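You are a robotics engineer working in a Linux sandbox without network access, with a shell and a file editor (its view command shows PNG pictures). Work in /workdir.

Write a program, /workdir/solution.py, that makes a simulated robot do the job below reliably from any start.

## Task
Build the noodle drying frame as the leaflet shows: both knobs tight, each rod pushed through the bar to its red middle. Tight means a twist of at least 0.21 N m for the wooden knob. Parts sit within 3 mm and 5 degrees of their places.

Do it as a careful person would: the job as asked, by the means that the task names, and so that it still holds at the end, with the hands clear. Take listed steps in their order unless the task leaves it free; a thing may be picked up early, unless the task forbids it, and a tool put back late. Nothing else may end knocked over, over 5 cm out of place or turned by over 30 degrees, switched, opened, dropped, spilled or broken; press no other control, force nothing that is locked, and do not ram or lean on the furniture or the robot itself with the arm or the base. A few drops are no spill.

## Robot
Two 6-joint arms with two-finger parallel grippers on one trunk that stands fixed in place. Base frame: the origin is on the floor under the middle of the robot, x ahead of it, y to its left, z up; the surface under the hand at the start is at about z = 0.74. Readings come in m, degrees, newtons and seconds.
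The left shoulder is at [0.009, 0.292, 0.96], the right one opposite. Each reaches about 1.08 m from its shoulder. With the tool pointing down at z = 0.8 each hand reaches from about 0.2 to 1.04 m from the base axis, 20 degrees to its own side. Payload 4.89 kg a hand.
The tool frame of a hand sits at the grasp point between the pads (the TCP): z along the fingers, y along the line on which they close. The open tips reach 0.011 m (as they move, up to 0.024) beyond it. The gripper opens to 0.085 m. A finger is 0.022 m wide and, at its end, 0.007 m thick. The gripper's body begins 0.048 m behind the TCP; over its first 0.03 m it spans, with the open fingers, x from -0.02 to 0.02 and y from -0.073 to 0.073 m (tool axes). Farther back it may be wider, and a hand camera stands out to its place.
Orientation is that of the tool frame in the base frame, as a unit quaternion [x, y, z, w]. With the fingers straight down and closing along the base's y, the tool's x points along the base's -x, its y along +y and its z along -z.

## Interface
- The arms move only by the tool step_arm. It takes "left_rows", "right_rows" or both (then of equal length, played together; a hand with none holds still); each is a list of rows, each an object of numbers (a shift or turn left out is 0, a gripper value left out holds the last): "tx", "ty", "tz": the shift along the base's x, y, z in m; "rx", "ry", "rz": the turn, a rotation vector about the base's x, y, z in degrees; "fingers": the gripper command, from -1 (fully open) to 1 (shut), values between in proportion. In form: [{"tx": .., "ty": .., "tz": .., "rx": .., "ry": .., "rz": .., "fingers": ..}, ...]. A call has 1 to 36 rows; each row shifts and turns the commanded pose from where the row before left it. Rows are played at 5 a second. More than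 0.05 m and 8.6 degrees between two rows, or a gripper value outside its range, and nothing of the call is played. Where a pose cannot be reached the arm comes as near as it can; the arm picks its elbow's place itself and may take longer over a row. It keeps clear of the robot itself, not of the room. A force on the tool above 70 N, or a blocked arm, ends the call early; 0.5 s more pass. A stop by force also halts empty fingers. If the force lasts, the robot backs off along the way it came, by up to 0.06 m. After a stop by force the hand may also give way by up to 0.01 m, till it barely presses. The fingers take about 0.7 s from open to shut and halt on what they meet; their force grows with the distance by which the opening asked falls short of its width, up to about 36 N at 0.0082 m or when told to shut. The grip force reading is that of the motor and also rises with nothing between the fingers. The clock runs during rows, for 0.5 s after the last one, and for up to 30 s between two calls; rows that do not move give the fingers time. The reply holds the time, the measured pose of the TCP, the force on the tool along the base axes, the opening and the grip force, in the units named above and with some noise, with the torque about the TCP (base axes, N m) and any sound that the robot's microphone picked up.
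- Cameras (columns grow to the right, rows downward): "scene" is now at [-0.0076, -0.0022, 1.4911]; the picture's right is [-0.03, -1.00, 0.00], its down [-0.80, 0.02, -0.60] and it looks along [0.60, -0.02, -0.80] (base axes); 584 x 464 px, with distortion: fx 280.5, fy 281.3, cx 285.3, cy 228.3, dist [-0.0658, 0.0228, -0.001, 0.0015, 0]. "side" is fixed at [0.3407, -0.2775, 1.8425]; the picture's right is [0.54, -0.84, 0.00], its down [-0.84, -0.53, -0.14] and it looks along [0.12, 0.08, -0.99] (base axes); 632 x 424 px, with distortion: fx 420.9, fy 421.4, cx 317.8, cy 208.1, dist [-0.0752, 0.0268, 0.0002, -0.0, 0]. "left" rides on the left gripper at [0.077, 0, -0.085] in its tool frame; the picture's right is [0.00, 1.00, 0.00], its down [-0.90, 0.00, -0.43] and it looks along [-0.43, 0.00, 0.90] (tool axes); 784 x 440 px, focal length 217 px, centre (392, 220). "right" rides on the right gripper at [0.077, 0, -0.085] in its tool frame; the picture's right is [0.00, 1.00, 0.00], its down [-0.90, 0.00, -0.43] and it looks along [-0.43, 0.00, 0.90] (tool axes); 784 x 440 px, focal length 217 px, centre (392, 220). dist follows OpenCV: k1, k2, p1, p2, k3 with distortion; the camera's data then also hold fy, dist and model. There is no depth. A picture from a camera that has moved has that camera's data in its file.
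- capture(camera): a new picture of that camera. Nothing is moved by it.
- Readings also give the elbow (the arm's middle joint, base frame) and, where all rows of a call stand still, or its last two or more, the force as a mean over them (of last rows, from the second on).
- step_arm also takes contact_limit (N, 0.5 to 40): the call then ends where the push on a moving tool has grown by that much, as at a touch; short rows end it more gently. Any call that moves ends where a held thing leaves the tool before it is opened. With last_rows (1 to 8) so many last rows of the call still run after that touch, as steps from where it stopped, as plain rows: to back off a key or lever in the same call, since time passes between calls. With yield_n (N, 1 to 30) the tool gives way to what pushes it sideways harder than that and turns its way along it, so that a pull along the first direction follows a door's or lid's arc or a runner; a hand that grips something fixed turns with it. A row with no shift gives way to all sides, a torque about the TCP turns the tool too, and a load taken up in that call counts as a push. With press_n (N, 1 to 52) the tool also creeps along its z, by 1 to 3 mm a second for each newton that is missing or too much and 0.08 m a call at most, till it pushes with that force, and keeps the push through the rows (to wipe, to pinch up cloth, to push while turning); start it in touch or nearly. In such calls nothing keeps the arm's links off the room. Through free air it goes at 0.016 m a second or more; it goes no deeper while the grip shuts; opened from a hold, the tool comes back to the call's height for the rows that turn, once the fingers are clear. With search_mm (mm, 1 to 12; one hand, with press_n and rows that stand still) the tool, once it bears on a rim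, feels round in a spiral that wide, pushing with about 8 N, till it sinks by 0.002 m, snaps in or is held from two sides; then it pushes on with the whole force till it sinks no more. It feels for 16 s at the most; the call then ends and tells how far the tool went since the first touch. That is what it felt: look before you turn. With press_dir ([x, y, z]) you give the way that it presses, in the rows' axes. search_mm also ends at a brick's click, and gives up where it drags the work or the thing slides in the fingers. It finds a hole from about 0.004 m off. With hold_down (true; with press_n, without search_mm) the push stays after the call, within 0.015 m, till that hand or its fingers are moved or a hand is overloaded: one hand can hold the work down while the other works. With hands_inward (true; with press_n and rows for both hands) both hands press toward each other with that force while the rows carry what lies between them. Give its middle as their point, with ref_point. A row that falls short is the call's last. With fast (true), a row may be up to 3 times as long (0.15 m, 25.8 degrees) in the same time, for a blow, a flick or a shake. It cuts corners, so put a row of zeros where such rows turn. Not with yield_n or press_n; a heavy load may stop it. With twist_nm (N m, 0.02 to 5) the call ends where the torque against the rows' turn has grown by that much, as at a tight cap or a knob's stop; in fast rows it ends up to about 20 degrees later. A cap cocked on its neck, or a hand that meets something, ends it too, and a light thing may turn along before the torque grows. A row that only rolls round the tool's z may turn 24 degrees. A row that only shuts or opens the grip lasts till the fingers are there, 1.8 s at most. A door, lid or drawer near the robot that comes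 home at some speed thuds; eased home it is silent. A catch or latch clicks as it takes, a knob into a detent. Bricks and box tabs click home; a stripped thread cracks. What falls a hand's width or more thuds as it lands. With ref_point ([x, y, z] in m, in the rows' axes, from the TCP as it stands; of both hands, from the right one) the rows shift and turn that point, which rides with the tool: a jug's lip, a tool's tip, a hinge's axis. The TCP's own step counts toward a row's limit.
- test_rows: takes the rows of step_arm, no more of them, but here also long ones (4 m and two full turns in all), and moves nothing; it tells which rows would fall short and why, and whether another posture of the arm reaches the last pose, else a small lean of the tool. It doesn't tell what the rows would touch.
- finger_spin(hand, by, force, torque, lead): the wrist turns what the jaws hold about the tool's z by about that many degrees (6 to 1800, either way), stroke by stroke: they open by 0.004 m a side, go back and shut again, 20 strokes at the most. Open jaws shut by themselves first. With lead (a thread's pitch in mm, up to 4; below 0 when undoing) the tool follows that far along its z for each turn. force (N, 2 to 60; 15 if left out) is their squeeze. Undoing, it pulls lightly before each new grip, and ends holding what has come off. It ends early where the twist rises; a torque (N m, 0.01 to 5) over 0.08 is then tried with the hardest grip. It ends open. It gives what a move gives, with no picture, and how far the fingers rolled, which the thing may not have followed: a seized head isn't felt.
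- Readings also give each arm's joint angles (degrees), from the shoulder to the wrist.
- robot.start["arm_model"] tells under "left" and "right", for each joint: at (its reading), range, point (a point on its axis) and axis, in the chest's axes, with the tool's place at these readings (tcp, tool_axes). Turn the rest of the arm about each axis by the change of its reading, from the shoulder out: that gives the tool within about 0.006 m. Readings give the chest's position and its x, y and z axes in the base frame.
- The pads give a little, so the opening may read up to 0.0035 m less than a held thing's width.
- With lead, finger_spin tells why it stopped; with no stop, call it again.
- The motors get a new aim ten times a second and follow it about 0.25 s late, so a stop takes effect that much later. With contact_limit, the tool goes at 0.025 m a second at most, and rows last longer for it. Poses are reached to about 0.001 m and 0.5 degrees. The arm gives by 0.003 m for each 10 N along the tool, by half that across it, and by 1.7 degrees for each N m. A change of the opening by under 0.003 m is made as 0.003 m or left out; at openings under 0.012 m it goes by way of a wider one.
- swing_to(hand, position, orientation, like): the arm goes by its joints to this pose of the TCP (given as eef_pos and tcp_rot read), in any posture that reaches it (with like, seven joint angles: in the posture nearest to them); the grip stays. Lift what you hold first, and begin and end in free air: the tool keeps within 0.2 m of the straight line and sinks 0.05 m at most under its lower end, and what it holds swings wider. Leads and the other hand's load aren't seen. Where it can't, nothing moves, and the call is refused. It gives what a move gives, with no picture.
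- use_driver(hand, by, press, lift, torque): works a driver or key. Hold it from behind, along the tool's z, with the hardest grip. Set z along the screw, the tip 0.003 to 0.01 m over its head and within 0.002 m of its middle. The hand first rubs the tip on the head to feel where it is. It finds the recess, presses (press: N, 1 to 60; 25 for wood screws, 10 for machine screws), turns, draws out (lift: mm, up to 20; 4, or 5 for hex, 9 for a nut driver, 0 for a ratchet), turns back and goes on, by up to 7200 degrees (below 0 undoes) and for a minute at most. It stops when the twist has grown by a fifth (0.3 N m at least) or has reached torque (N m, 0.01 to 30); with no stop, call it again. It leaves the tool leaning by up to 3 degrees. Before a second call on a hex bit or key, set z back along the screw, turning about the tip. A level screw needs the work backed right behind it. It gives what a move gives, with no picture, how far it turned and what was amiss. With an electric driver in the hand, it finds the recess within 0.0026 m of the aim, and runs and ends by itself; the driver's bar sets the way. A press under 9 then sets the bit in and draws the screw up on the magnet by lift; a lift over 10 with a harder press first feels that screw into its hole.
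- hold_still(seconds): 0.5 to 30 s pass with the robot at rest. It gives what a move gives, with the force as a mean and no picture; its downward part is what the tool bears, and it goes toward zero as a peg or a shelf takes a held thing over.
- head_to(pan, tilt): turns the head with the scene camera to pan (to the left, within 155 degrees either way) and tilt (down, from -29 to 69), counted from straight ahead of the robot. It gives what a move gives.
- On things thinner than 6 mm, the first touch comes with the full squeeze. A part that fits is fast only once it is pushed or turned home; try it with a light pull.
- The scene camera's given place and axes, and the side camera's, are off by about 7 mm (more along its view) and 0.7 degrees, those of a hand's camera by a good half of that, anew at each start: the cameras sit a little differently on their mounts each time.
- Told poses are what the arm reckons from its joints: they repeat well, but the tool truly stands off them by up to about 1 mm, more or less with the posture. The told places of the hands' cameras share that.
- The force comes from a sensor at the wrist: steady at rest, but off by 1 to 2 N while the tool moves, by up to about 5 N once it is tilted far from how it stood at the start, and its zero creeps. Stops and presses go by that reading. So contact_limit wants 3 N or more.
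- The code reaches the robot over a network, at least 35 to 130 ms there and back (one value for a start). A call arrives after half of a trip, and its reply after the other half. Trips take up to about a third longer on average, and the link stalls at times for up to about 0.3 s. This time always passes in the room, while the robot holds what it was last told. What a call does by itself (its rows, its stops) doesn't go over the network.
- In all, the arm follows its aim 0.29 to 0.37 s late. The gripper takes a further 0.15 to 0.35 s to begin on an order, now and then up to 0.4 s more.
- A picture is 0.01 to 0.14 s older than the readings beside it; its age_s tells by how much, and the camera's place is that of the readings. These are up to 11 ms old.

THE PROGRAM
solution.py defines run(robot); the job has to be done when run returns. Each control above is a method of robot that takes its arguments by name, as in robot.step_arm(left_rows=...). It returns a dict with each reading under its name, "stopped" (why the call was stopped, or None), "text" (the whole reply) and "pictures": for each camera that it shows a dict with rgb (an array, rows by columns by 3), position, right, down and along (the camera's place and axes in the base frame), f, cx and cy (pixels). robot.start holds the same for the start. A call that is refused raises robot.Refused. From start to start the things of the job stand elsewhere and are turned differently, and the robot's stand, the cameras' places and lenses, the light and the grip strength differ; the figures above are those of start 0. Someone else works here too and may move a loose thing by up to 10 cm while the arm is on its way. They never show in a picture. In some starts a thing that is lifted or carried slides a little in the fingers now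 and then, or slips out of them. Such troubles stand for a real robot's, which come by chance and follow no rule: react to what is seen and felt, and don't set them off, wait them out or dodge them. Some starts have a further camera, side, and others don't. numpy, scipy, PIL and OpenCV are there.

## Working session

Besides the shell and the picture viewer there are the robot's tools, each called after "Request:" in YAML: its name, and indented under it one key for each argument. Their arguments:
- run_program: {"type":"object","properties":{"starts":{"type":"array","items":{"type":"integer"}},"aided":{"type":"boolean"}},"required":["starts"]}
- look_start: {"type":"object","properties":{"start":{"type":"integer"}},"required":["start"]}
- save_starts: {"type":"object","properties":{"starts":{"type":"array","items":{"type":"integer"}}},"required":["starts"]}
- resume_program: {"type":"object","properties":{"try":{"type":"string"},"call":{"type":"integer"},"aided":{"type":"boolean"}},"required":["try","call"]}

Start 0 reads:
t: 0.0
left_eef_pos: [0.5552, 0.0811, 1.0675]
left_tcp_rot: [0.001, 1.0, -0.001, 0.001]
left_contact_force: [0.0, 0.0, 0.0]
left_wrist_torque: [0.0, 0.0, 0.0]
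left_gripper_width: 0.0852
left_grip_force: 0.1
left_joint angles: [21.4, 13.3, 0.0, 86.2, 99.5, 90.0, 21.4]
left_elbow: [0.148, 0.3778, 1.3742]
right_eef_pos: [0.6268, -0.4955, 1.0306]
right_tcp_rot: [0.001, 1.0, 0.0, 0.0]
right_contact_force: [0.0, 0.0, 0.0]
right_wrist_torque: [0.0, 0.0, 0.0]
right_gripper_width: 0.0852
right_grip_force: 0.0
right_joint angles: [-21.1, 10.6, 0.0, 94.9, 105.6, 90.0, -21.1]
right_elbow: [0.1349, -0.442, 1.3781]
chest position: [-0.0002, 0.0001, 0.96]
chest axes: [[1.0, -0.0002, 0.0], [0.0002, 1.0, 0.0], [0.0, 0.0, 1.0]]
head pan, tilt: [-1.6, 53.5]
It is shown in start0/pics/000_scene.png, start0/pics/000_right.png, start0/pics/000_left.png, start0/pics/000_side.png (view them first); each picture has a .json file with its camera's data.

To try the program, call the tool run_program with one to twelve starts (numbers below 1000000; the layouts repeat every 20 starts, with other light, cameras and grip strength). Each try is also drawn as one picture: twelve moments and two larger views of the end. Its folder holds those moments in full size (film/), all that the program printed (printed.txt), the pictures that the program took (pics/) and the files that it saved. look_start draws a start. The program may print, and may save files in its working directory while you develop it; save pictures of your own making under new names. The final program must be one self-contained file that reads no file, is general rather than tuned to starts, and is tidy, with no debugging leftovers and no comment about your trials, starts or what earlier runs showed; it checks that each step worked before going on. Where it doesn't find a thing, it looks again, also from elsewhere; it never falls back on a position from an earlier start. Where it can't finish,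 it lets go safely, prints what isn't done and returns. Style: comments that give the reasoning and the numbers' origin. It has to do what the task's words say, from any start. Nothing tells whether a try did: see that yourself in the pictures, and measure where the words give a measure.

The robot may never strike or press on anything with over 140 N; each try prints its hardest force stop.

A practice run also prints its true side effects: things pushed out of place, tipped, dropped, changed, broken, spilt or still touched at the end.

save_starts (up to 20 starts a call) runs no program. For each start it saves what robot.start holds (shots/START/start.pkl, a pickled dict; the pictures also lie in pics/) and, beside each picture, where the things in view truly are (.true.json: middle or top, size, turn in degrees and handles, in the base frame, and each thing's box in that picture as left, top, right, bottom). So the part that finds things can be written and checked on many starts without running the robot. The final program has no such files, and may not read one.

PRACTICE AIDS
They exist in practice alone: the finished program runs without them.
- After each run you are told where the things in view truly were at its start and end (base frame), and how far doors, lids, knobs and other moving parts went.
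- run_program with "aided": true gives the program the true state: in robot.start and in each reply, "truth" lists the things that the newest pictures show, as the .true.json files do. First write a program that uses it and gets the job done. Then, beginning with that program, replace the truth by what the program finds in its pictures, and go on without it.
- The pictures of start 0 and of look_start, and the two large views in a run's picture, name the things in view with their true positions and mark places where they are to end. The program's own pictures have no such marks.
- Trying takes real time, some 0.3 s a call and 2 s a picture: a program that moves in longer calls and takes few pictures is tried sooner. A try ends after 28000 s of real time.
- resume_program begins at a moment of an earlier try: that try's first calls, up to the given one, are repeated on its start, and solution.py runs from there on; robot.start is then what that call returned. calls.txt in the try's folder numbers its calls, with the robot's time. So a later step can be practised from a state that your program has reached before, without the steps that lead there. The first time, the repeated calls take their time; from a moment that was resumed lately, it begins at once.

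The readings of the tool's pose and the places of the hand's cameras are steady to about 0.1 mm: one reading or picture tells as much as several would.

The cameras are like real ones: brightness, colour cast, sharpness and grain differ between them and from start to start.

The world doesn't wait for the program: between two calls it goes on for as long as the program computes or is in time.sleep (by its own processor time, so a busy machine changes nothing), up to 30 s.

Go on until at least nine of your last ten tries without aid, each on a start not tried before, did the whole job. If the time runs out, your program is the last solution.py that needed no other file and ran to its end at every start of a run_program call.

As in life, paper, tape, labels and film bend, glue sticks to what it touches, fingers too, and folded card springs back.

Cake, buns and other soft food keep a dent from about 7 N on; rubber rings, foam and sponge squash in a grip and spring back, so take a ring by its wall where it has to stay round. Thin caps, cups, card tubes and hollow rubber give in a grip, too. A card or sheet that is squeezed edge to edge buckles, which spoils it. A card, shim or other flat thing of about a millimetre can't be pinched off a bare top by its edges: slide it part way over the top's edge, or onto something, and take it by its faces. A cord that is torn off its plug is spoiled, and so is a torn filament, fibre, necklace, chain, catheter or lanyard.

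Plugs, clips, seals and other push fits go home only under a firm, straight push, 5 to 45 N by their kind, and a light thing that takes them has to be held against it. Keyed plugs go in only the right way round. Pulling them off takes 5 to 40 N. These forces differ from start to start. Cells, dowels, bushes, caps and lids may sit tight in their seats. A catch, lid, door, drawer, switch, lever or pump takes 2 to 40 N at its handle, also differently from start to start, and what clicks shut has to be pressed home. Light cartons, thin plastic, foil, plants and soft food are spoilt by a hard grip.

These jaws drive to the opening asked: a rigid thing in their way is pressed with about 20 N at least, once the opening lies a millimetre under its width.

```bash
cd /workdir; ls -laR . | head -50; cat start0/pics/*.json; nproc; free -g; python3 -V; pip list 2>/dev/null | head -50
```

```text
.:
total 16
drwxr-xr-x  4 agent agent 4096 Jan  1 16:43 .
drwxr-xr-x 22 root  root  4096 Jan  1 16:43 ..
drwxr-xr-x  2 agent agent 4096 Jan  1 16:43 pics
drwxr-xr-x  3 agent agent 4096 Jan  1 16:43 start0

./pics:
total 8
drwxr-xr-x 2 agent agent 4096 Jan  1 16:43 .
drwxr-xr-x 4 agent agent 4096 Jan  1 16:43 ..

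./start0:
total 12
drwxr-xr-x 3 agent agent 4096 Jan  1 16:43 .
drwxr-xr-x 4 agent agent 4096 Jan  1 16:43 ..
drwxr-xr-x 2 agent agent 4096 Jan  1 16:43 pics

./start0/pics:
total 1880
drwxr-xr-x 2 agent agent   4096 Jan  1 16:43 .
drwxr-xr-x 3 agent agent   4096 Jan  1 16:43 ..
-rw-r--r-- 1 agent agent    196 Jan  1  1970 000_left.json
-rw-r--r-- 1 agent agent 512435 Jan  1  1970 000_left.png
-rw-r--r-- 1 agent agent    195 Jan  1  1970 000_right.json
-rw-r--r-- 1 agent agent 523077 Jan  1  1970 000_right.png
-rw-r--r-- 1 agent agent    279 Jan  1  1970 000_scene.json
-rw-r--r-- 1 agent agent 415708 Jan  1  1970 000_scene.png
-rw-r--r-- 1 agent agent    274 Jan  1  1970 000_side.json
-rw-r--r-- 1 agent agent 440594 Jan  1  1970 000_side.png
{"position": [0.4773, 0.0804, 1.1521], "right": [0.0001, 1.0, -0.0016], "down": [0.9019, 0.0006, 0.4318], "along": [0.4318, -0.0015, -0.9019], "f": 216.7, "cx": 392.0, "cy": 220.0, "age_s": 0.032}{"position": [0.5499, -0.4947, 1.1152], "right": [0.0002, 1.0, -0.0008], "down": [0.9024, 0.0002, 0.431], "along": [0.431, -0.0008, -0.9024], "f": 216.7, "cx": 392.0, "cy": 220.0, "age_s": 0.036}{"position": [-0.0076, -0.0022, 1.4911], "right": [-0.0288, -0.9996, 0.0], "down": [-0.8031, 0.0231, -0.5954], "along": [0.5952, -0.0171, -0.8034], "f": 280.5, "cx": 285.3, "cy": 228.3, "fy": 281.3, "dist": [-0.0658, 0.0228, -0.001, 0.0015, 0], "model": "radial", "age_s": 0.051}{"position": [0.3407, -0.2775, 1.8425], "right": [0.535, -0.8449, 0.0], "down": [-0.8359, -0.5293, -0.1449], "along": [0.1224, 0.0775, -0.9894], "f": 420.9, "cx": 317.8, "cy": 208.1, "fy": 421.4, "dist": [-0.0752, 0.0268, 0.0002, -0.0, 0], "model": "radial", "age_s": 0.081}2
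               total        used        free      shared  buff/cache   available
Mem:               3           0           3           0           0           3
Swap:              0           0           0
Python 3.13.15
```

View /workdir/start0/pics/000_scene.png

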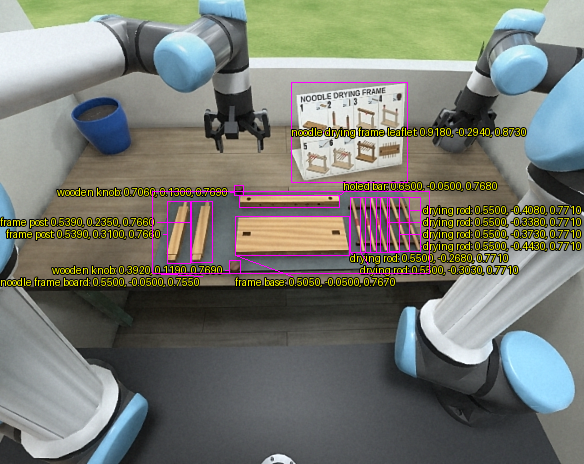

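View /workdir/start0/pics/000_right.png

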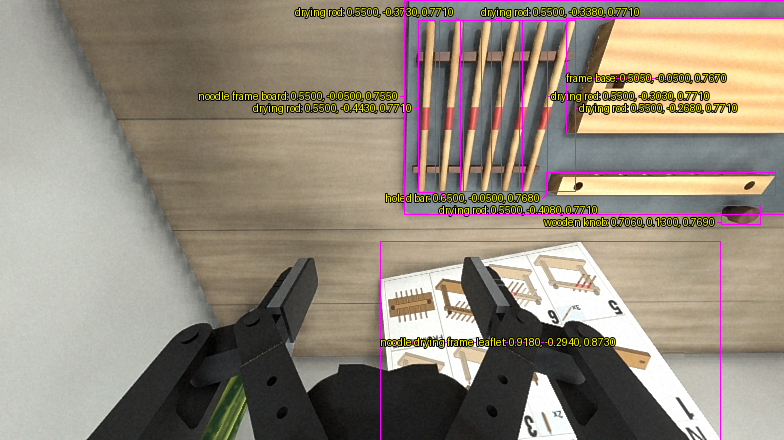

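View /workdir/start0/pics/000_left.png

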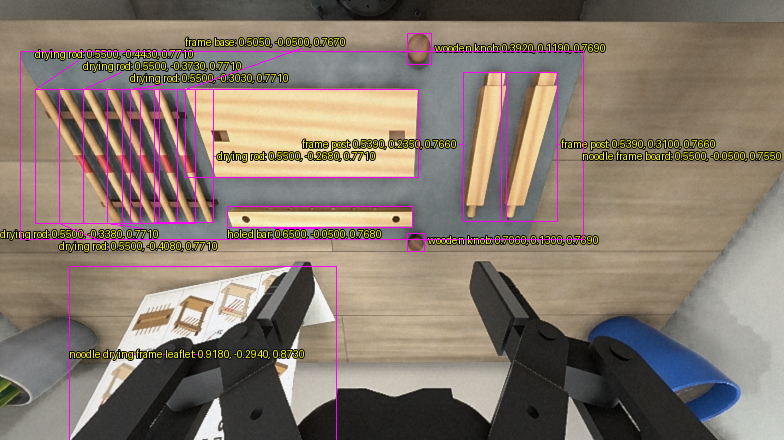

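View /workdir/start0/pics/000_side.png

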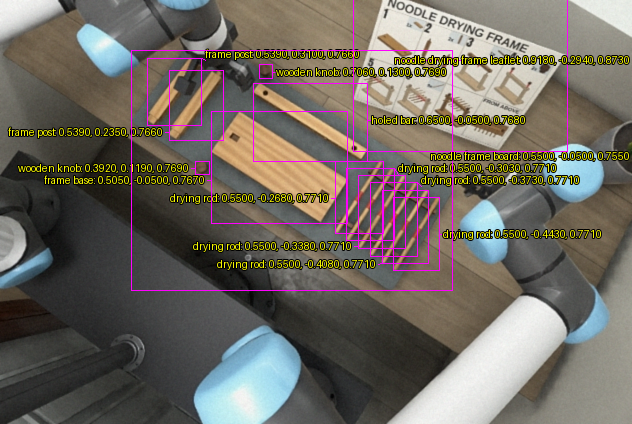

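Request:
save_starts:
  starts: [0,1,2,3,4,5,6,7,8,9,10,11,12,13,14,15,16,17,18,19]

```text
shots/0: start.pkl, pics/000_scene.true.json, pics/000_right.true.json, pics/000_left.true.json, pics/000_side.true.json
shots/1: start.pkl, pics/000_scene.true.json, pics/000_right.true.json, pics/000_left.true.json, pics/000_side.true.json
shots/2: start.pkl, pics/000_scene.true.json, pics/000_right.true.json, pics/000_left.true.json, pics/000_side.true.json
shots/3: start.pkl, pics/000_scene.true.json, pics/000_right.true.json, pics/000_left.true.json, pics/000_side.true.json
shots/4: start.pkl, pics/000_scene.true.json, pics/000_right.true.json, pics/000_left.true.json, pics/000_side.true.json
shots/5: start.pkl, pics/000_scene.true.json, pics/000_right.true.json, pics/000_left.true.json, pics/000_side.true.json
shots/6: start.pkl, pics/000_scene.true.json, pics/000_right.true.json, pics/000_left.true.json, pics/000_side.true.json
shots/7: start.pkl, pics/000_scene.true.json, pics/000_right.true.json, pics/000_left.true.json, pics/000_side.true.json
shots/8: start.pkl, pics/000_scene.true.json, pics/000_right.true.json, pics/000_left.true.json, pics/000_side.true.json
shots/9: start.pkl, pics/000_scene.true.json, pics/000_right.true.json, pics/000_left.true.json, pics/000_side.true.json
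shots/10: start.pkl, pics/000_scene.true.json, pics/000_right.true.json, pics/000_left.true.json, pics/000_side.true.json
shots/11: start.pkl, pics/000_scene.true.json, pics/000_right.true.json, pics/000_left.true.json, pics/000_side.true.json
shots/12: start.pkl, pics/000_scene.true.json, pics/000_right.true.json, pics/000_left.true.json, pics/000_side.true.json
shots/13: start.pkl, pics/000_scene.true.json, pics/000_right.true.json, pics/000_left.true.json, pics/000_side.true.json
shots/14: start.pkl, pics/000_scene.true.json, pics/000_right.true.json, pics/000_left.true.json, pics/000_side.true.json
shots/15: start.pkl, pics/000_scene.true.json, pics/000_right.true.json, pics/000_left.true.json, pics/000_side.true.json
shots/16: start.pkl, pics/000_scene.true.json, pics/000_right.true.json, pics/000_left.true.json, pics/000_side.true.json
shots/17: start.pkl, pics/000_scene.true.json, pics/000_right.true.json, pics/000_left.true.json, pics/000_side.true.json
shots/18: start.pkl, pics/000_scene.true.json, pics/000_right.true.json, pics/000_left.true.json, pics/000_side.true.json
shots/19: start.pkl, pics/000_scene.true.json, pics/000_right.true.json, pics/000_left.true.json, pics/000_side.true.json
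```

```bash
cd /workdir; ls -R shots/0; cat shots/0/pics/000_scene.true.json; echo; python3 -c "
import pickle
d=pickle.load(open('shots/0/start.pkl','rb'))
for k,v in d.items():
    if k=='pictures':
        for c,p in v.items(): print(c,{a:(b.shape if hasattr(b,'shape') else b) for a,b in p.items()})
    else: print(k,repr(v))
"; python3 -c "import cv2,scipy,numpy,PIL;print(cv2.__version__,scipy.__version__,numpy.__version__,PIL.__version__)"; python3 -c "import matplotlib; print(matplotlib.__version__)"; python3 -c "import mujoco"
```

```text
shots/0:
pics
start.pkl

shots/0/pics:
000_left.json
000_left.png
000_left.true.json
000_right.json
000_right.png
000_right.true.json
000_scene.json
000_scene.png
000_scene.true.json
000_side.json
000_side.png
000_side.true.json
{"time_s": 0.0, "things": [{"name": "frame post", "centre": [0.539, 0.31, 0.766], "size": [0.032, 0.024, 0.242], "yaw": -90.0, "tilt": 90, "foot_top_z": [0.754, 0.778], "box": [167, 201, 190, 263]}, {"name": "frame post", "centre": [0.539, 0.235, 0.766], "size": [0.032, 0.024, 0.242], "yaw": -90.0, "tilt": 90, "foot_top_z": [0.754, 0.778], "box": [191, 201, 212, 262]}, {"name": "holed bar", "centre": [0.65, -0.05, 0.768], "size": [0.34, 0.03, 0.028], "yaw": -90.0, "tilt": 0, "foot_top_z": [0.754, 0.782], "box": [239, 195, 339, 207]}, {"name": "drying rod", "centre": [0.55, -0.268, 0.771], "size": [0.01, 0.01, 0.22], "yaw": -90.0, "tilt": 90, "foot_top_z": [0.766, 0.776], "box": [350, 197, 365, 252]}, {"name": "drying rod", "centre": [0.55, -0.303, 0.771], "size": [0.01, 0.01, 0.22], "yaw": -90.0, "tilt": 90, "foot_top_z": [0.766, 0.776], "box": [360, 197, 376, 252]}, {"name": "drying rod", "centre": [0.55, -0.338, 0.771], "size": [0.01, 0.01, 0.22], "yaw": -90.0, "tilt": 90, "foot_top_z": [0.766, 0.776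], "box": [370, 197, 387, 252]}, {"name": "drying rod", "centre": [0.55, -0.373, 0.771], "size": [0.01, 0.01, 0.22], "yaw": -90.0, "tilt": 90, "foot_top_z": [0.766, 0.776], "box": [380, 197, 399, 252]}, {"name": "drying rod", "centre": [0.55, -0.408, 0.771], "size": [0.01, 0.01, 0.22], "yaw": -90.0, "tilt": 90, "foot_top_z": [0.766, 0.776], "box": [389, 197, 409, 251]}, {"name": "drying rod", "centre": [0.55, -0.443, 0.771], "size": [0.01, 0.01, 0.22], "yaw": -90.0, "tilt": 90, "foot_top_z": [0.766, 0.776], "box": [399, 197, 420, 251]}, {"name": "wooden knob", "centre": [0.392, 0.119, 0.769], "size": [0.032, 0.032, 0.031], "yaw": -152.0, "tilt": 0, "foot_top_z": [0.754, 0.785], "box": [229, 260, 240, 273]}, {"name": "wooden knob", "centre": [0.706, 0.13, 0.769], "size": [0.032, 0.032, 0.031], "yaw": 92.0, "tilt": 0, "foot_top_z": [0.754, 0.785], "box": [234, 185, 243, 195]}, {"name": "frame base", "centre": [0.505, -0.05, 0.767], "size": [0.34, 0.13, 0.026], "yaw": -90.0, "tilt": 0, "foot_top_z": [0.754, 0.78], "box": [235, 216, 349, 255]}, {"name": "noodle frame board", "centre": [0.55, -0.05, 0.755], "size": [0.84, 0.32, 0.03], "yaw": -90.0, "tilt": 0, "foot_top_z": [0.74, 0.77], "box": [152, 191, 429, 273]}, {"name": "noodle drying frame leaflet", "centre": [0.918, -0.294, 0.873], "size": [0.42, 0.193, 0.265], "yaw": -77.0, "tilt": 0, "foot_top_z": [0.74, 1.005], "box": [291, 82, 407, 182]}]}
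stopped None
text 't: 0.0\nleft_eef_pos: [0.5552, 0.0811, 1.0675]\nleft_tcp_rot: [0.001, 1.0, -0.001, 0.001]\nleft_contact_force: [0.0, 0.0, 0.0]\nleft_wrist_torque: [0.0, 0.0, 0.0]\nleft_gripper_width: 0.0852\nleft_grip_force: 0.1\nleft_joint angles: [21.4, 13.3, 0.0, 86.2, 99.5, 90.0, 21.4]\nleft_elbow: [0.148, 0.3778, 1.3742]\nright_eef_pos: [0.6268, -0.4955, 1.0306]\nright_tcp_rot: [0.001, 1.0, 0.0, 0.0]\nright_contact_force: [0.0, 0.0, 0.0]\nright_wrist_torque: [0.0, 0.0, 0.0]\nright_gripper_width: 0.0852\nright_grip_force: 0.0\nright_joint angles: [-21.1, 10.6, 0.0, 94.9, 105.6, 90.0, -21.1]\nright_elbow: [0.1349, -0.442, 1.3781]\nchest position: [-0.0002, 0.0001, 0.96]\nchest axes: [[1.0, -0.0002, 0.0], [0.0002, 1.0, 0.0], [0.0, 0.0, 1.0]]\nhead pan, tilt: [-1.6, 53.5]'
t 0.0
left_eef_pos [0.5552, 0.0811, 1.0675]
left_tcp_rot [0.001, 1.0, -0.001, 0.001]
left_contact_force [0.0, 0.0, 0.0]
left_wrist_torque [0.0, 0.0, 0.0]
left_gripper_width 0.0852
left_grip_force 0.1
left_joint angles [21.4, 13.3, 0.0, 86.2, 99.5, 90.0, 21.4]
left_elbow [0.148, 0.3778, 1.3742]
right_eef_pos [0.6268, -0.4955, 1.0306]
right_tcp_rot [0.001, 1.0, 0.0, 0.0]
right_contact_force [0.0, 0.0, 0.0]
right_wrist_torque [0.0, 0.0, 0.0]
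right_gripper_width 0.0852
right_grip_force 0.0
right_joint angles [-21.1, 10.6, 0.0, 94.9, 105.6, 90.0, -21.1]
right_elbow [0.1349, -0.442, 1.3781]
chest position [-0.0002, 0.0001, 0.96]
chest axes [[1.0, -0.0002, 0.0], [0.0002, 1.0, 0.0], [0.0, 0.0, 1.0]]
head pan, tilt [-1.6, 53.5]
scene {'position': (3,), 'right': (3,), 'down': (3,), 'along': (3,), 'f': 280.5, 'cx': 285.3, 'cy': 228.3, 'fy': 281.3, 'dist': (5,), 'model': 'radial', 'age_s': 0.051, 'rgb': (464, 584, 3)}
right {'position': (3,), 'right': (3,), 'down': (3,), 'along': (3,), 'f': 216.7, 'cx': 392.0, 'cy': 220.0, 'age_s': 0.036, 'rgb': (440, 784, 3)}
left {'position': (3,), 'right': (3,), 'down': (3,), 'along': (3,), 'f': 216.7, 'cx': 392.0, 'cy': 220.0, 'age_s': 0.032, 'rgb': (440, 784, 3)}
side {'position': (3,), 'right': (3,), 'down': (3,), 'along': (3,), 'f': 420.9, 'cx': 317.8, 'cy': 208.1, 'fy': 421.4, 'dist': (5,), 'model': 'radial', 'age_s': 0.081, 'rgb': (424, 632, 3)}
arm_model {'left': {'at': [21.44, 13.26, 0.0, 86.18, 99.51, 89.97, 21.41], 'range': [[-170.0, 170.0], [-95.0, 112.0], [0.0, 0.0], [2.0, 164.0], [-66.0, 273.0], [-170.0, 170.0], [-175.0, 175.0]], 'point': [[0.06, 0.42, 0.0], [0.0095, 0.2916, 0.0], [0.0095, 0.2916, 0.0], [0.1482, 0.3778, 0.4137], [0.5081, 0.2365, 0.3494], [0.4617, 0.1182, 0.3494], [0.5549, 0.0816, 0.2495]], 'axis': [[0.0, 0.0, -1.0], [0.3656, 0.9308, 0.0], [0.0, 0.0, 0.0], [0.3656, 0.9308, 0.0], [-0.3656, -0.9308, 0.0], [0.9308, -0.3656, 0.0012], [-0.0009, 0.001, 1.0]], 'slides': [False, False, False, False, False, False, False], 'tcp': [0.555, 0.0814, 0.1074], 'tool_axes': [[-1.0, 0.0007, -0.0009], [0.0007, 1.0, -0.001], [0.0009, -0.001, -1.0]]}, 'right': {'at': [-21.11, 10.62, 0.0, 94.94, 105.55, 90.02, -21.06], 'range': [[-170.0, 170.0], [-95.0, 112.0], [0.0, 0.0],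 [2.0, 164.0], [-66.0, 273.0], [-170.0, 170.0], [-175.0, 175.0]], 'point': [[0.06, -0.42, 0.0], [0.1097, -0.2913, 0.0], [0.1097, -0.2913, 0.0], [0.1356, -0.4417, 0.4177], [0.4879, -0.5777, 0.3126], [0.5336, -0.4592, 0.3126], [0.6269, -0.4953, 0.2126]], 'axis': [[0.0, 0.0, 1.0], [0.3602, 0.9329, 0.0], [0.0, 0.0, 0.0], [0.3602, 0.9329, 0.0], [-0.3602, -0.9329, 0.0], [-0.9329, 0.3602, 0.0001], [-0.0002, -0.0004, -1.0]], 'slides': [False, False, False, False, False, False, False], 'tcp': [0.6269, -0.4953, 0.0706], 'tool_axes': [[-1.0, 0.0009, 0.0002], [0.0009, 1.0, -0.0004], [-0.0002, -0.0004, -1.0]]}}
4.12.0 1.16.1 2.3.5 12.3.0Traceback (most recent call last):
  File "<string>", line 1, in <module>
    import matplotlib; print(matplotlib.__version__)
    ^^^^^^^^^^^^^^^^^
ModuleNotFoundError: No module named 'matplotlib'
```

```bash
cd /workdir; mkdir -p tmp; cat > tools.py <<'E'
import pickle, json, numpy as np, cv2
from PIL import Image
def load(s): return pickle.load(open(f'/workdir/shots/{s}/start.pkl','rb'))
def truth(s):
    import glob
    out={}
    for f in sorted(glob.glob(f'/workdir/shots/{s}/pics/*.true.json')):
        for t in json.load(open(f))['things']:
            out[(t['name'],tuple(t['centre']))]=t
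    return list(out.values())
E
python3 -c "
from tools import *
for s in range(20):
    d=load(s); print('--',s,list(d['pictures']),d['left_eef_pos'],d['right_eef_pos'],d['head pan, tilt'],d['chest position'], {k:v['rgb'].shape for k,v in d['pictures'].items()})
    for t in sorted(truth(s),key=lambda t:t['name']):
        print('   ',t['name'],t['centre'],t['size'],t['yaw'],t['tilt'])
" > tmp/all.txt; head -120 tmp/all.txt; grep -e '--' tmp/all.txt
python3 -c "
from tools import *
ims=[cv2.resize(load(s)['pictures']['scene']['rgb'],(480,380)) for s in range(20)]
Image.fromarray(np.vstack([np.hstack(ims[i*4:i*4+4]) for i in range(5)])).save('tmp/m.png')
"
```

```text
-- 0 ['scene', 'right', 'left', 'side'] [0.5552, 0.0811, 1.0675] [0.6268, -0.4955, 1.0306] [-1.6, 53.5] [-0.0002, 0.0001, 0.96] {'scene': (464, 584, 3), 'right': (440, 784, 3), 'left': (440, 784, 3), 'side': (424, 632, 3)}
    drying rod [0.55, -0.268, 0.771] [0.01, 0.01, 0.22] -90.0 90
    drying rod [0.55, -0.303, 0.771] [0.01, 0.01, 0.22] -90.0 90
    drying rod [0.55, -0.338, 0.771] [0.01, 0.01, 0.22] -90.0 90
    drying rod [0.55, -0.373, 0.771] [0.01, 0.01, 0.22] -90.0 90
    drying rod [0.55, -0.408, 0.771] [0.01, 0.01, 0.22] -90.0 90
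    drying rod [0.55, -0.443, 0.771] [0.01, 0.01, 0.22] -90.0 90
    frame base [0.505, -0.05, 0.767] [0.34, 0.13, 0.026] -90.0 0
    frame post [0.539, 0.31, 0.766] [0.032, 0.024, 0.242] -90.0 90
    frame post [0.539, 0.235, 0.766] [0.032, 0.024, 0.242] -90.0 90
    holed bar [0.65, -0.05, 0.768] [0.34, 0.03, 0.028] -90.0 0
    noodle drying frame leaflet [0.918, -0.294, 0.873] [0.42, 0.193, 0.265] -77.0 0
    noodle frame board [0.55, -0.05, 0.755] [0.84, 0.32, 0.03] -90.0 0
    wooden knob [0.392, 0.119, 0.769] [0.032, 0.032, 0.031] -152.0 0
    wooden knob [0.706, 0.13, 0.769] [0.032, 0.032, 0.031] 92.0 0
-- 1 ['scene', 'right', 'left', 'side'] [0.5594, 0.2741, 1.0217] [0.6789, -0.2807, 1.0534] [3.4, 54.1] [0.0001, -0.0001, 0.96] {'scene': (464, 584, 3), 'right': (440, 784, 3), 'left': (440, 784, 3), 'side': (424, 632, 3)}
    drying rod [0.55, -0.168, 0.771] [0.01, 0.01, 0.22] -90.0 90
    drying rod [0.55, -0.203, 0.771] [0.01, 0.01, 0.22] -90.0 90
    drying rod [0.55, -0.238, 0.771] [0.01, 0.01, 0.22] -90.0 90
    drying rod [0.55, -0.273, 0.771] [0.01, 0.01, 0.22] -90.0 90
    drying rod [0.55, -0.308, 0.771] [0.01, 0.01, 0.22] -90.0 90
    drying rod [0.55, -0.343, 0.771] [0.01, 0.01, 0.22] -90.0 90
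    frame base [0.505, 0.05, 0.767] [0.34, 0.13, 0.026] -90.0 0
    frame post [0.539, 0.41, 0.766] [0.032, 0.024, 0.242] -90.0 90
    frame post [0.539, 0.335, 0.766] [0.032, 0.024, 0.242] -90.0 90
    holed bar [0.65, 0.05, 0.768] [0.34, 0.03, 0.028] -90.0 0
    noodle drying frame leaflet [0.853, -0.173, 0.873] [0.42, 0.193, 0.265] -84.0 0
    noodle frame board [0.55, 0.05, 0.755] [0.84, 0.32, 0.03] -90.0 0
    wooden knob [0.399, 0.043, 0.769] [0.032, 0.032, 0.031] -67.0 0
    wooden knob [0.469, 0.272, 0.769] [0.032, 0.032, 0.031] -55.0 0
-- 2 ['scene', 'right', 'left', 'side'] [0.552, 0.096, 1.0959] [0.6714, -0.4281, 1.0773] [-3.8, 52.5] [-0.0, -0.0001, 0.9598] {'scene': (464, 584, 3), 'right': (440, 784, 3), 'left': (440, 784, 3), 'side': (424, 632, 3)}
    drying rod [0.55, -0.268, 0.771] [0.01, 0.01, 0.22] -90.0 90
    drying rod [0.55, -0.303, 0.771] [0.01, 0.01, 0.22] -90.0 90
    drying rod [0.55, -0.338, 0.771] [0.01, 0.01, 0.22] -90.0 90
    drying rod [0.55, -0.373, 0.771] [0.01, 0.01, 0.22] -90.0 90
    drying rod [0.55, -0.408, 0.771] [0.01, 0.01, 0.22] -90.0 90
    drying rod [0.55, -0.443, 0.771] [0.01, 0.01, 0.22] -90.0 90
    frame base [0.505, -0.05, 0.767] [0.34, 0.13, 0.026] -90.0 0
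    frame post [0.539, 0.31, 0.766] [0.032, 0.024, 0.242] -90.0 90
    frame post [0.539, 0.235, 0.766] [0.032, 0.024, 0.242] -90.0 90
    holed bar [0.689, -0.069, 0.768] [0.34, 0.03, 0.028] -81.0 0
    noodle drying frame leaflet [0.869, -0.372, 0.873] [0.42, 0.193, 0.265] -88.0 0
    noodle frame board [0.55, -0.05, 0.755] [0.84, 0.32, 0.03] -90.0 0
    wooden knob [0.457, 0.364, 0.769] [0.032, 0.032, 0.031] -65.0 0
    wooden knob [0.607, -0.063, 0.769] [0.032, 0.032, 0.031] -94.0 0
-- 3 ['scene', 'right', 'left', 'side'] [0.6226, 0.3304, 1.0904] [0.5182, -0.2132, 1.0937] [5.9, 54.3] [0.0, 0.0002, 0.9601] {'scene': (464, 584, 3), 'right': (440, 784, 3), 'left': (440, 784, 3), 'side': (424, 632, 3)}
    drying rod [0.5, -0.168, 0.771] [0.01, 0.01, 0.22] -90.0 90
    drying rod [0.5, -0.203, 0.771] [0.01, 0.01, 0.22] -90.0 90
    drying rod [0.5, -0.238, 0.771] [0.01, 0.01, 0.22] -90.0 90
    drying rod [0.5, -0.273, 0.771] [0.01, 0.01, 0.22] -90.0 90
    drying rod [0.5, -0.308, 0.771] [0.01, 0.01, 0.22] -90.0 90
    drying rod [0.5, -0.343, 0.771] [0.01, 0.01, 0.22] -90.0 90
    frame base [0.455, 0.05, 0.767] [0.34, 0.13, 0.026] -90.0 0
    frame post [0.489, 0.41, 0.766] [0.032, 0.024, 0.242] -90.0 90
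    frame post [0.489, 0.335, 0.766] [0.032, 0.024, 0.242] -90.0 90
    holed bar [0.6, 0.05, 0.768] [0.34, 0.03, 0.028] -90.0 0
    noodle drying frame leaflet [0.866, -0.192, 0.873] [0.42, 0.193, 0.265] -82.0 0
    noodle frame board [0.5, 0.05, 0.755] [0.84, 0.32, 0.03] -90.0 0
    wooden knob [0.38, 0.265, 0.769] [0.032, 0.032, 0.031] 92.0 0
    wooden knob [0.557, 0.464, 0.769] [0.032, 0.032, 0.031] 86.0 0
-- 4 ['scene', 'right', 'left', 'side'] [0.6085, 0.2253, 1.0414] [0.593, -0.2517, 1.0223] [0.4, 54.0] [-0.0, 0.0001, 0.9601] {'scene': (464, 584, 3), 'right': (440, 784, 3), 'left': (440, 784, 3), 'side': (424, 632, 3)}
    drying rod [0.55, -0.168, 0.771] [0.01, 0.01, 0.22] -90.0 90
    drying rod [0.55, -0.203, 0.771] [0.01, 0.01, 0.22] -90.0 90
    drying rod [0.55, -0.238, 0.771] [0.01, 0.01, 0.22] -90.0 90
    drying rod [0.55, -0.273, 0.771] [0.01, 0.01, 0.22] -90.0 90
    drying rod [0.55, -0.308, 0.771] [0.01, 0.01, 0.22] -90.0 90
    drying rod [0.55, -0.343, 0.771] [0.01, 0.01, 0.22] -90.0 90
    frame base [0.505, 0.05, 0.767] [0.34, 0.13, 0.026] -90.0 0
    frame post [0.539, 0.41, 0.766] [0.032, 0.024, 0.242] -90.0 90
    frame post [0.539, 0.335, 0.766] [0.032, 0.024, 0.242] -90.0 90
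    holed bar [0.672, 0.116, 0.768] [0.34, 0.03, 0.028] -85.0 0
    noodle drying frame leaflet [0.897, -0.221, 0.873] [0.42, 0.193, 0.265] -103.0 0
    noodle frame board [0.55, 0.05, 0.755] [0.84, 0.32, 0.03] -90.0 0
    wooden knob [0.405, 0.282, 0.769] [0.032, 0.032, 0.031] 45.0 0
    wooden knob [0.58, 0.268, 0.769] [0.032, 0.032, 0.031] -90.0 0
-- 5 ['scene', 'right', 'left', 'side'] [0.5753, 0.3314, 1.1064] [0.5411, -0.1464, 1.0572] [5.5, 54.1] [-0.0001, -0.0001, 0.9601] {'scene': (464, 584, 3), 'right': (440, 784, 3), 'left': (440, 784, 3), 'side': (424, 632, 3)}
    drying rod [0.5, -0.118, 0.771] [0.01, 0.01, 0.22] -90.0 90
    drying rod [0.5, -0.153, 0.771] [0.01, 0.01, 0.22] -90.0 90
    drying rod [0.5, -0.188, 0.771] [0.01, 0.01, 0.22] -90.0 90
    drying rod [0.5, -0.223, 0.771] [0.01, 0.01, 0.22] -90.0 90
    drying rod [0.5, -0.258, 0.771] [0.01, 0.01, 0.22] -90.0 90
    drying rod [0.5, -0.293, 0.771] [0.01, 0.01, 0.22] -90.0 90
    frame base [0.455, 0.1, 0.767] [0.34, 0.13, 0.026] -90.0 0
    frame post [0.489, 0.46, 0.766] [0.032, 0.024, 0.242] -90.0 90
    frame post [0.489, 0.385, 0.766] [0.032, 0.024, 0.242] -90.0 90
    holed bar [0.577, 0.113, 0.768] [0.34, 0.03, 0.028] 92.0 0
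    noodle drying frame leaflet [0.804, -0.209, 0.873] [0.42, 0.193, 0.265] -83.0 0
    noodle frame board [0.5, 0.1, 0.755] [0.84, 0.32, 0.03] -90.0 0
    wooden knob [0.349, 0.23, 0.769] [0.032, 0.032, 0.031] 162.0 0
    wooden knob [0.706, 0.161, 0.756] [0.032, 0.032, 0.031] -84.0 180
-- 6 ['scene', 'right', 'left', 'side'] [0.5575, 0.0537, 1.0292] [0.4584, -0.3862, 1.1014] [-1.5, 55.7] [0.0002, 0.0, 0.96] {'scene': (464, 584, 3), 'right': (440, 784, 3), 'left': (440, 784, 3), 'side': (424, 632, 3)}
    drying rod [0.5, -0.268, 0.771] [0.01, 0.01, 0.22] -90.0 90
    drying rod [0.5, -0.303, 0.771] [0.01, 0.01, 0.22] -90.0 90
    drying rod [0.5, -0.338, 0.771] [0.01, 0.01, 0.22] -90.0 90
    drying rod [0.5, -0.373, 0.771] [0.01, 0.01, 0.22] -90.0 90
    drying rod [0.5, -0.408, 0.771] [0.01, 0.01, 0.22] -90.0 90
    drying rod [0.5, -0.443, 0.771] [0.01, 0.01, 0.22] -90.0 90
    frame base [0.455, -0.05, 0.767] [0.34, 0.13, 0.026] -90.0 0
    frame post [0.489, 0.31, 0.766] [0.032, 0.024, 0.242] -90.0 90
    frame post [0.489, 0.235, 0.766] [0.032, 0.024, 0.242] -90.0 90
    holed bar [0.624, -0.072, 0.768] [0.34, 0.03, 0.028] -79.0 0
    noodle frame board [0.5, -0.05, 0.755] [0.84, 0.32, 0.03] -90.0 0
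    wooden knob [0.427, 0.384, 0.756] [0.032, 0.032, 0.031] 130.0 5
    wooden knob [0.348, -0.026, 0.769] [0.032, 0.032, 0.031] -61.0 0
-- 7 ['scene', 'right', 'left', 'side'] [0.5351, 0.1676, 1.1001] [0.6286, -0.2976, 1.0326] [6.2, 53.3] [-0.0, -0.0, 0.9601] {'scene': (464, 584, 3), 'right': (440, 784, 3), 'left': (440, 784, 3), 'side': (424, 632, 3)}
    drying rod [0.55, -0.168, 0.771] [0.01, 0.01, 0.22] -90.0 90
    drying rod [0.55, -0.203, 0.771] [0.01, 0.01, 0.22] -90.0 90
    drying rod [0.55, -0.238, 0.771] [0.01, 0.01, 0.22] -90.0 90
    drying rod [0.55, -0.273, 0.771] [0.01, 0.01, 0.22] -90.0 90
    drying rod [0.55, -0.308, 0.771] [0.01, 0.01, 0.22] -90.0 90
    drying rod [0.55, -0.343, 0.771] [0.01, 0.01, 0.22] -90.0 90
    frame base [0.505, 0.05, 0.767] [0.34, 0.13, 0.026] -90.0 0
    frame post [0.539, 0.41, 0.766] [0.032, 0.024, 0.242] -90.0 90
    frame post [0.539, 0.335, 0.766] [0.032, 0.024, 0.242] -90.0 90
    holed bar [0.65, 0.05, 0.768] [0.34, 0.03, 0.028] -90.0 0
    noodle drying frame leaflet [0.918, -0.178, 0.873] [0.42, 0.193, 0.265] -107.0 0
    noodle frame board [0.55, 0.05, 0.755] [0.84, 0.32, 0.03] -90.0 0
    wooden knob [0.533, 0.509, 0.756] [0.032, 0.032, 0.031] 4.0 180
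    wooden knob [0.401, 0.08, 0.769] [0.032, 0.032, 0.031] -38.0 0
-- 8 ['scene', 'right', 'left', 'side'] [0.5671, 0.1845, 1.0927] [0.6096, -0.3046, 1.0174] [3.5, 54.2] [0.0002, -0.0001, 0.96] {'scene': (464, 584, 3), 'right': (440, 784, 3), 'left': (440, 784, 3), 'side': (424, 632, 3)}
-- 0 ['scene', 'right', 'left', 'side'] [0.5552, 0.0811, 1.0675] [0.6268, -0.4955, 1.0306] [-1.6, 53.5] [-0.0002, 0.0001, 0.96] {'scene': (464, 584, 3), 'right': (440, 784, 3), 'left': (440, 784, 3), 'side': (424, 632, 3)}
-- 1 ['scene', 'right', 'left', 'side'] [0.5594, 0.2741, 1.0217] [0.6789, -0.2807, 1.0534] [3.4, 54.1] [0.0001, -0.0001, 0.96] {'scene': (464, 584, 3), 'right': (440, 784, 3), 'left': (440, 784, 3), 'side': (424, 632, 3)}
-- 2 ['scene', 'right', 'left', 'side'] [0.552, 0.096, 1.0959] [0.6714, -0.4281, 1.0773] [-3.8, 52.5] [-0.0, -0.0001, 0.9598] {'scene': (464, 584, 3), 'right': (440, 784, 3), 'left': (440, 784, 3), 'side': (424, 632, 3)}
-- 3 ['scene', 'right', 'left', 'side'] [0.6226, 0.3304, 1.0904] [0.5182, -0.2132, 1.0937] [5.9, 54.3] [0.0, 0.0002, 0.9601] {'scene': (464, 584, 3), 'right': (440, 784, 3), 'left': (440, 784, 3), 'side': (424, 632, 3)}
-- 4 ['scene', 'right', 'left', 'side'] [0.6085, 0.2253, 1.0414] [0.593, -0.2517, 1.0223] [0.4, 54.0] [-0.0, 0.0001, 0.9601] {'scene': (464, 584, 3), 'right': (440, 784, 3), 'left': (440, 784, 3), 'side': (424, 632, 3)}
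-- 5 ['scene', 'right', 'left', 'side'] [0.5753, 0.3314, 1.1064] [0.5411, -0.1464, 1.0572] [5.5, 54.1] [-0.0001, -0.0001, 0.9601] {'scene': (464, 584, 3), 'right': (440, 784, 3), 'left': (440, 784, 3), 'side': (424, 632, 3)}
-- 6 ['scene', 'right', 'left', 'side'] [0.5575, 0.0537, 1.0292] [0.4584, -0.3862, 1.1014] [-1.5, 55.7] [0.0002, 0.0, 0.96] {'scene': (464, 584, 3), 'right': (440, 784, 3), 'left': (440, 784, 3), 'side': (424, 632, 3)}
-- 7 ['scene', 'right', 'left', 'side'] [0.5351, 0.1676, 1.1001] [0.6286, -0.2976, 1.0326] [6.2, 53.3] [-0.0, -0.0, 0.9601] {'scene': (464, 584, 3), 'right': (440, 784, 3), 'left': (440, 784, 3), 'side': (424, 632, 3)}
-- 8 ['scene', 'right', 'left', 'side'] [0.5671, 0.1845, 1.0927] [0.6096, -0.3046, 1.0174] [3.5, 54.2] [0.0002, -0.0001, 0.96] {'scene': (464, 584, 3), 'right': (440, 784, 3), 'left': (440, 784, 3), 'side': (424, 632, 3)}
-- 9 ['scene', 'right', 'left', 'side'] [0.6126, 0.2998, 1.0851] [0.6211, -0.2598, 1.0173] [2.9, 51.7] [-0.0001, 0.0001, 0.9601] {'scene': (464, 584, 3), 'right': (440, 784, 3), 'left': (440, 784, 3), 'side': (424, 632, 3)}
-- 10 ['scene', 'right', 'left', 'side'] [0.5455, 0.1282, 1.0854] [0.5504, -0.2547, 1.0102] [-3.5, 56.8] [-0.0002, -0.0002, 0.9602] {'scene': (464, 584, 3), 'right': (440, 784, 3), 'left': (440, 784, 3), 'side': (424, 632, 3)}
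-- 11 ['scene', 'right', 'left', 'side'] [0.6114, 0.2945, 1.0298] [0.5763, -0.3128, 1.0903] [4.1, 52.6] [-0.0001, -0.0001, 0.9602] {'scene': (464, 584, 3), 'right': (440, 784, 3), 'left': (440, 784, 3), 'side': (424, 632, 3)}
-- 12 ['scene', 'right', 'left', 'side'] [0.5339, 0.1698, 1.1025] [0.7266, -0.311, 0.9997] [4.3, 57.0] [-0.0, 0.0001, 0.9599] {'scene': (464, 584, 3), 'right': (440, 784, 3), 'left': (440, 784, 3), 'side': (424, 632, 3)}
-- 13 ['scene', 'right', 'left', 'side'] [0.5932, 0.1423, 1.0358] [0.5465, -0.388, 1.0646] [-5.4, 53.6] [0.0, 0.0, 0.9601] {'scene': (464, 584, 3), 'right': (440, 784, 3), 'left': (440, 784, 3), 'side': (424, 632, 3)}
-- 14 ['scene', 'right', 'left', 'side'] [0.5733, 0.2407, 1.0635] [0.5727, -0.2005, 1.0322] [6.4, 55.6] [0.0001, -0.0001, 0.9599] {'scene': (464, 584, 3), 'right': (440, 784, 3), 'left': (440, 784, 3), 'side': (424, 632, 3)}
-- 15 ['scene', 'right', 'left', 'side'] [0.6346, 0.3303, 1.0369] [0.6265, -0.2814, 1.0063] [6.7, 54.8] [0.0001, 0.0001, 0.96] {'scene': (464, 584, 3), 'right': (440, 784, 3), 'left': (440, 784, 3), 'side': (424, 632, 3)}
-- 16 ['scene', 'right', 'left', 'side'] [0.5661, 0.3121, 1.0903] [0.6433, -0.1695, 1.0012] [15.1, 53.4] [-0.0001, -0.0001, 0.9603] {'scene': (464, 584, 3), 'right': (440, 784, 3), 'left': (440, 784, 3), 'side': (424, 632, 3)}
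-- 17 ['scene', 'right', 'left', 'side'] [0.532, 0.1788, 1.0748] [0.6076, -0.2116, 1.0771] [4.6, 50.3] [-0.0001, -0.0, 0.9599] {'scene': (464, 584, 3), 'right': (440, 784, 3), 'left': (440, 784, 3), 'side': (424, 632, 3)}
-- 18 ['scene', 'right', 'left', 'side'] [0.5123, 0.2274, 1.0981] [0.5641, -0.1891, 1.0307] [1.8, 53.2] [0.0001, 0.0, 0.9602] {'scene': (464, 584, 3), 'right': (440, 784, 3), 'left': (440, 784, 3), 'side': (424, 632, 3)}
-- 19 ['scene', 'right', 'left', 'side'] [0.6137, 0.3226, 1.1042] [0.5272, -0.1912, 1.0882] [7.1, 51.0] [-0.0001, 0.0001, 0.96] {'scene': (464, 584, 3), 'right': (440, 784, 3), 'left': (440, 784, 3), 'side': (424, 632, 3)}
```

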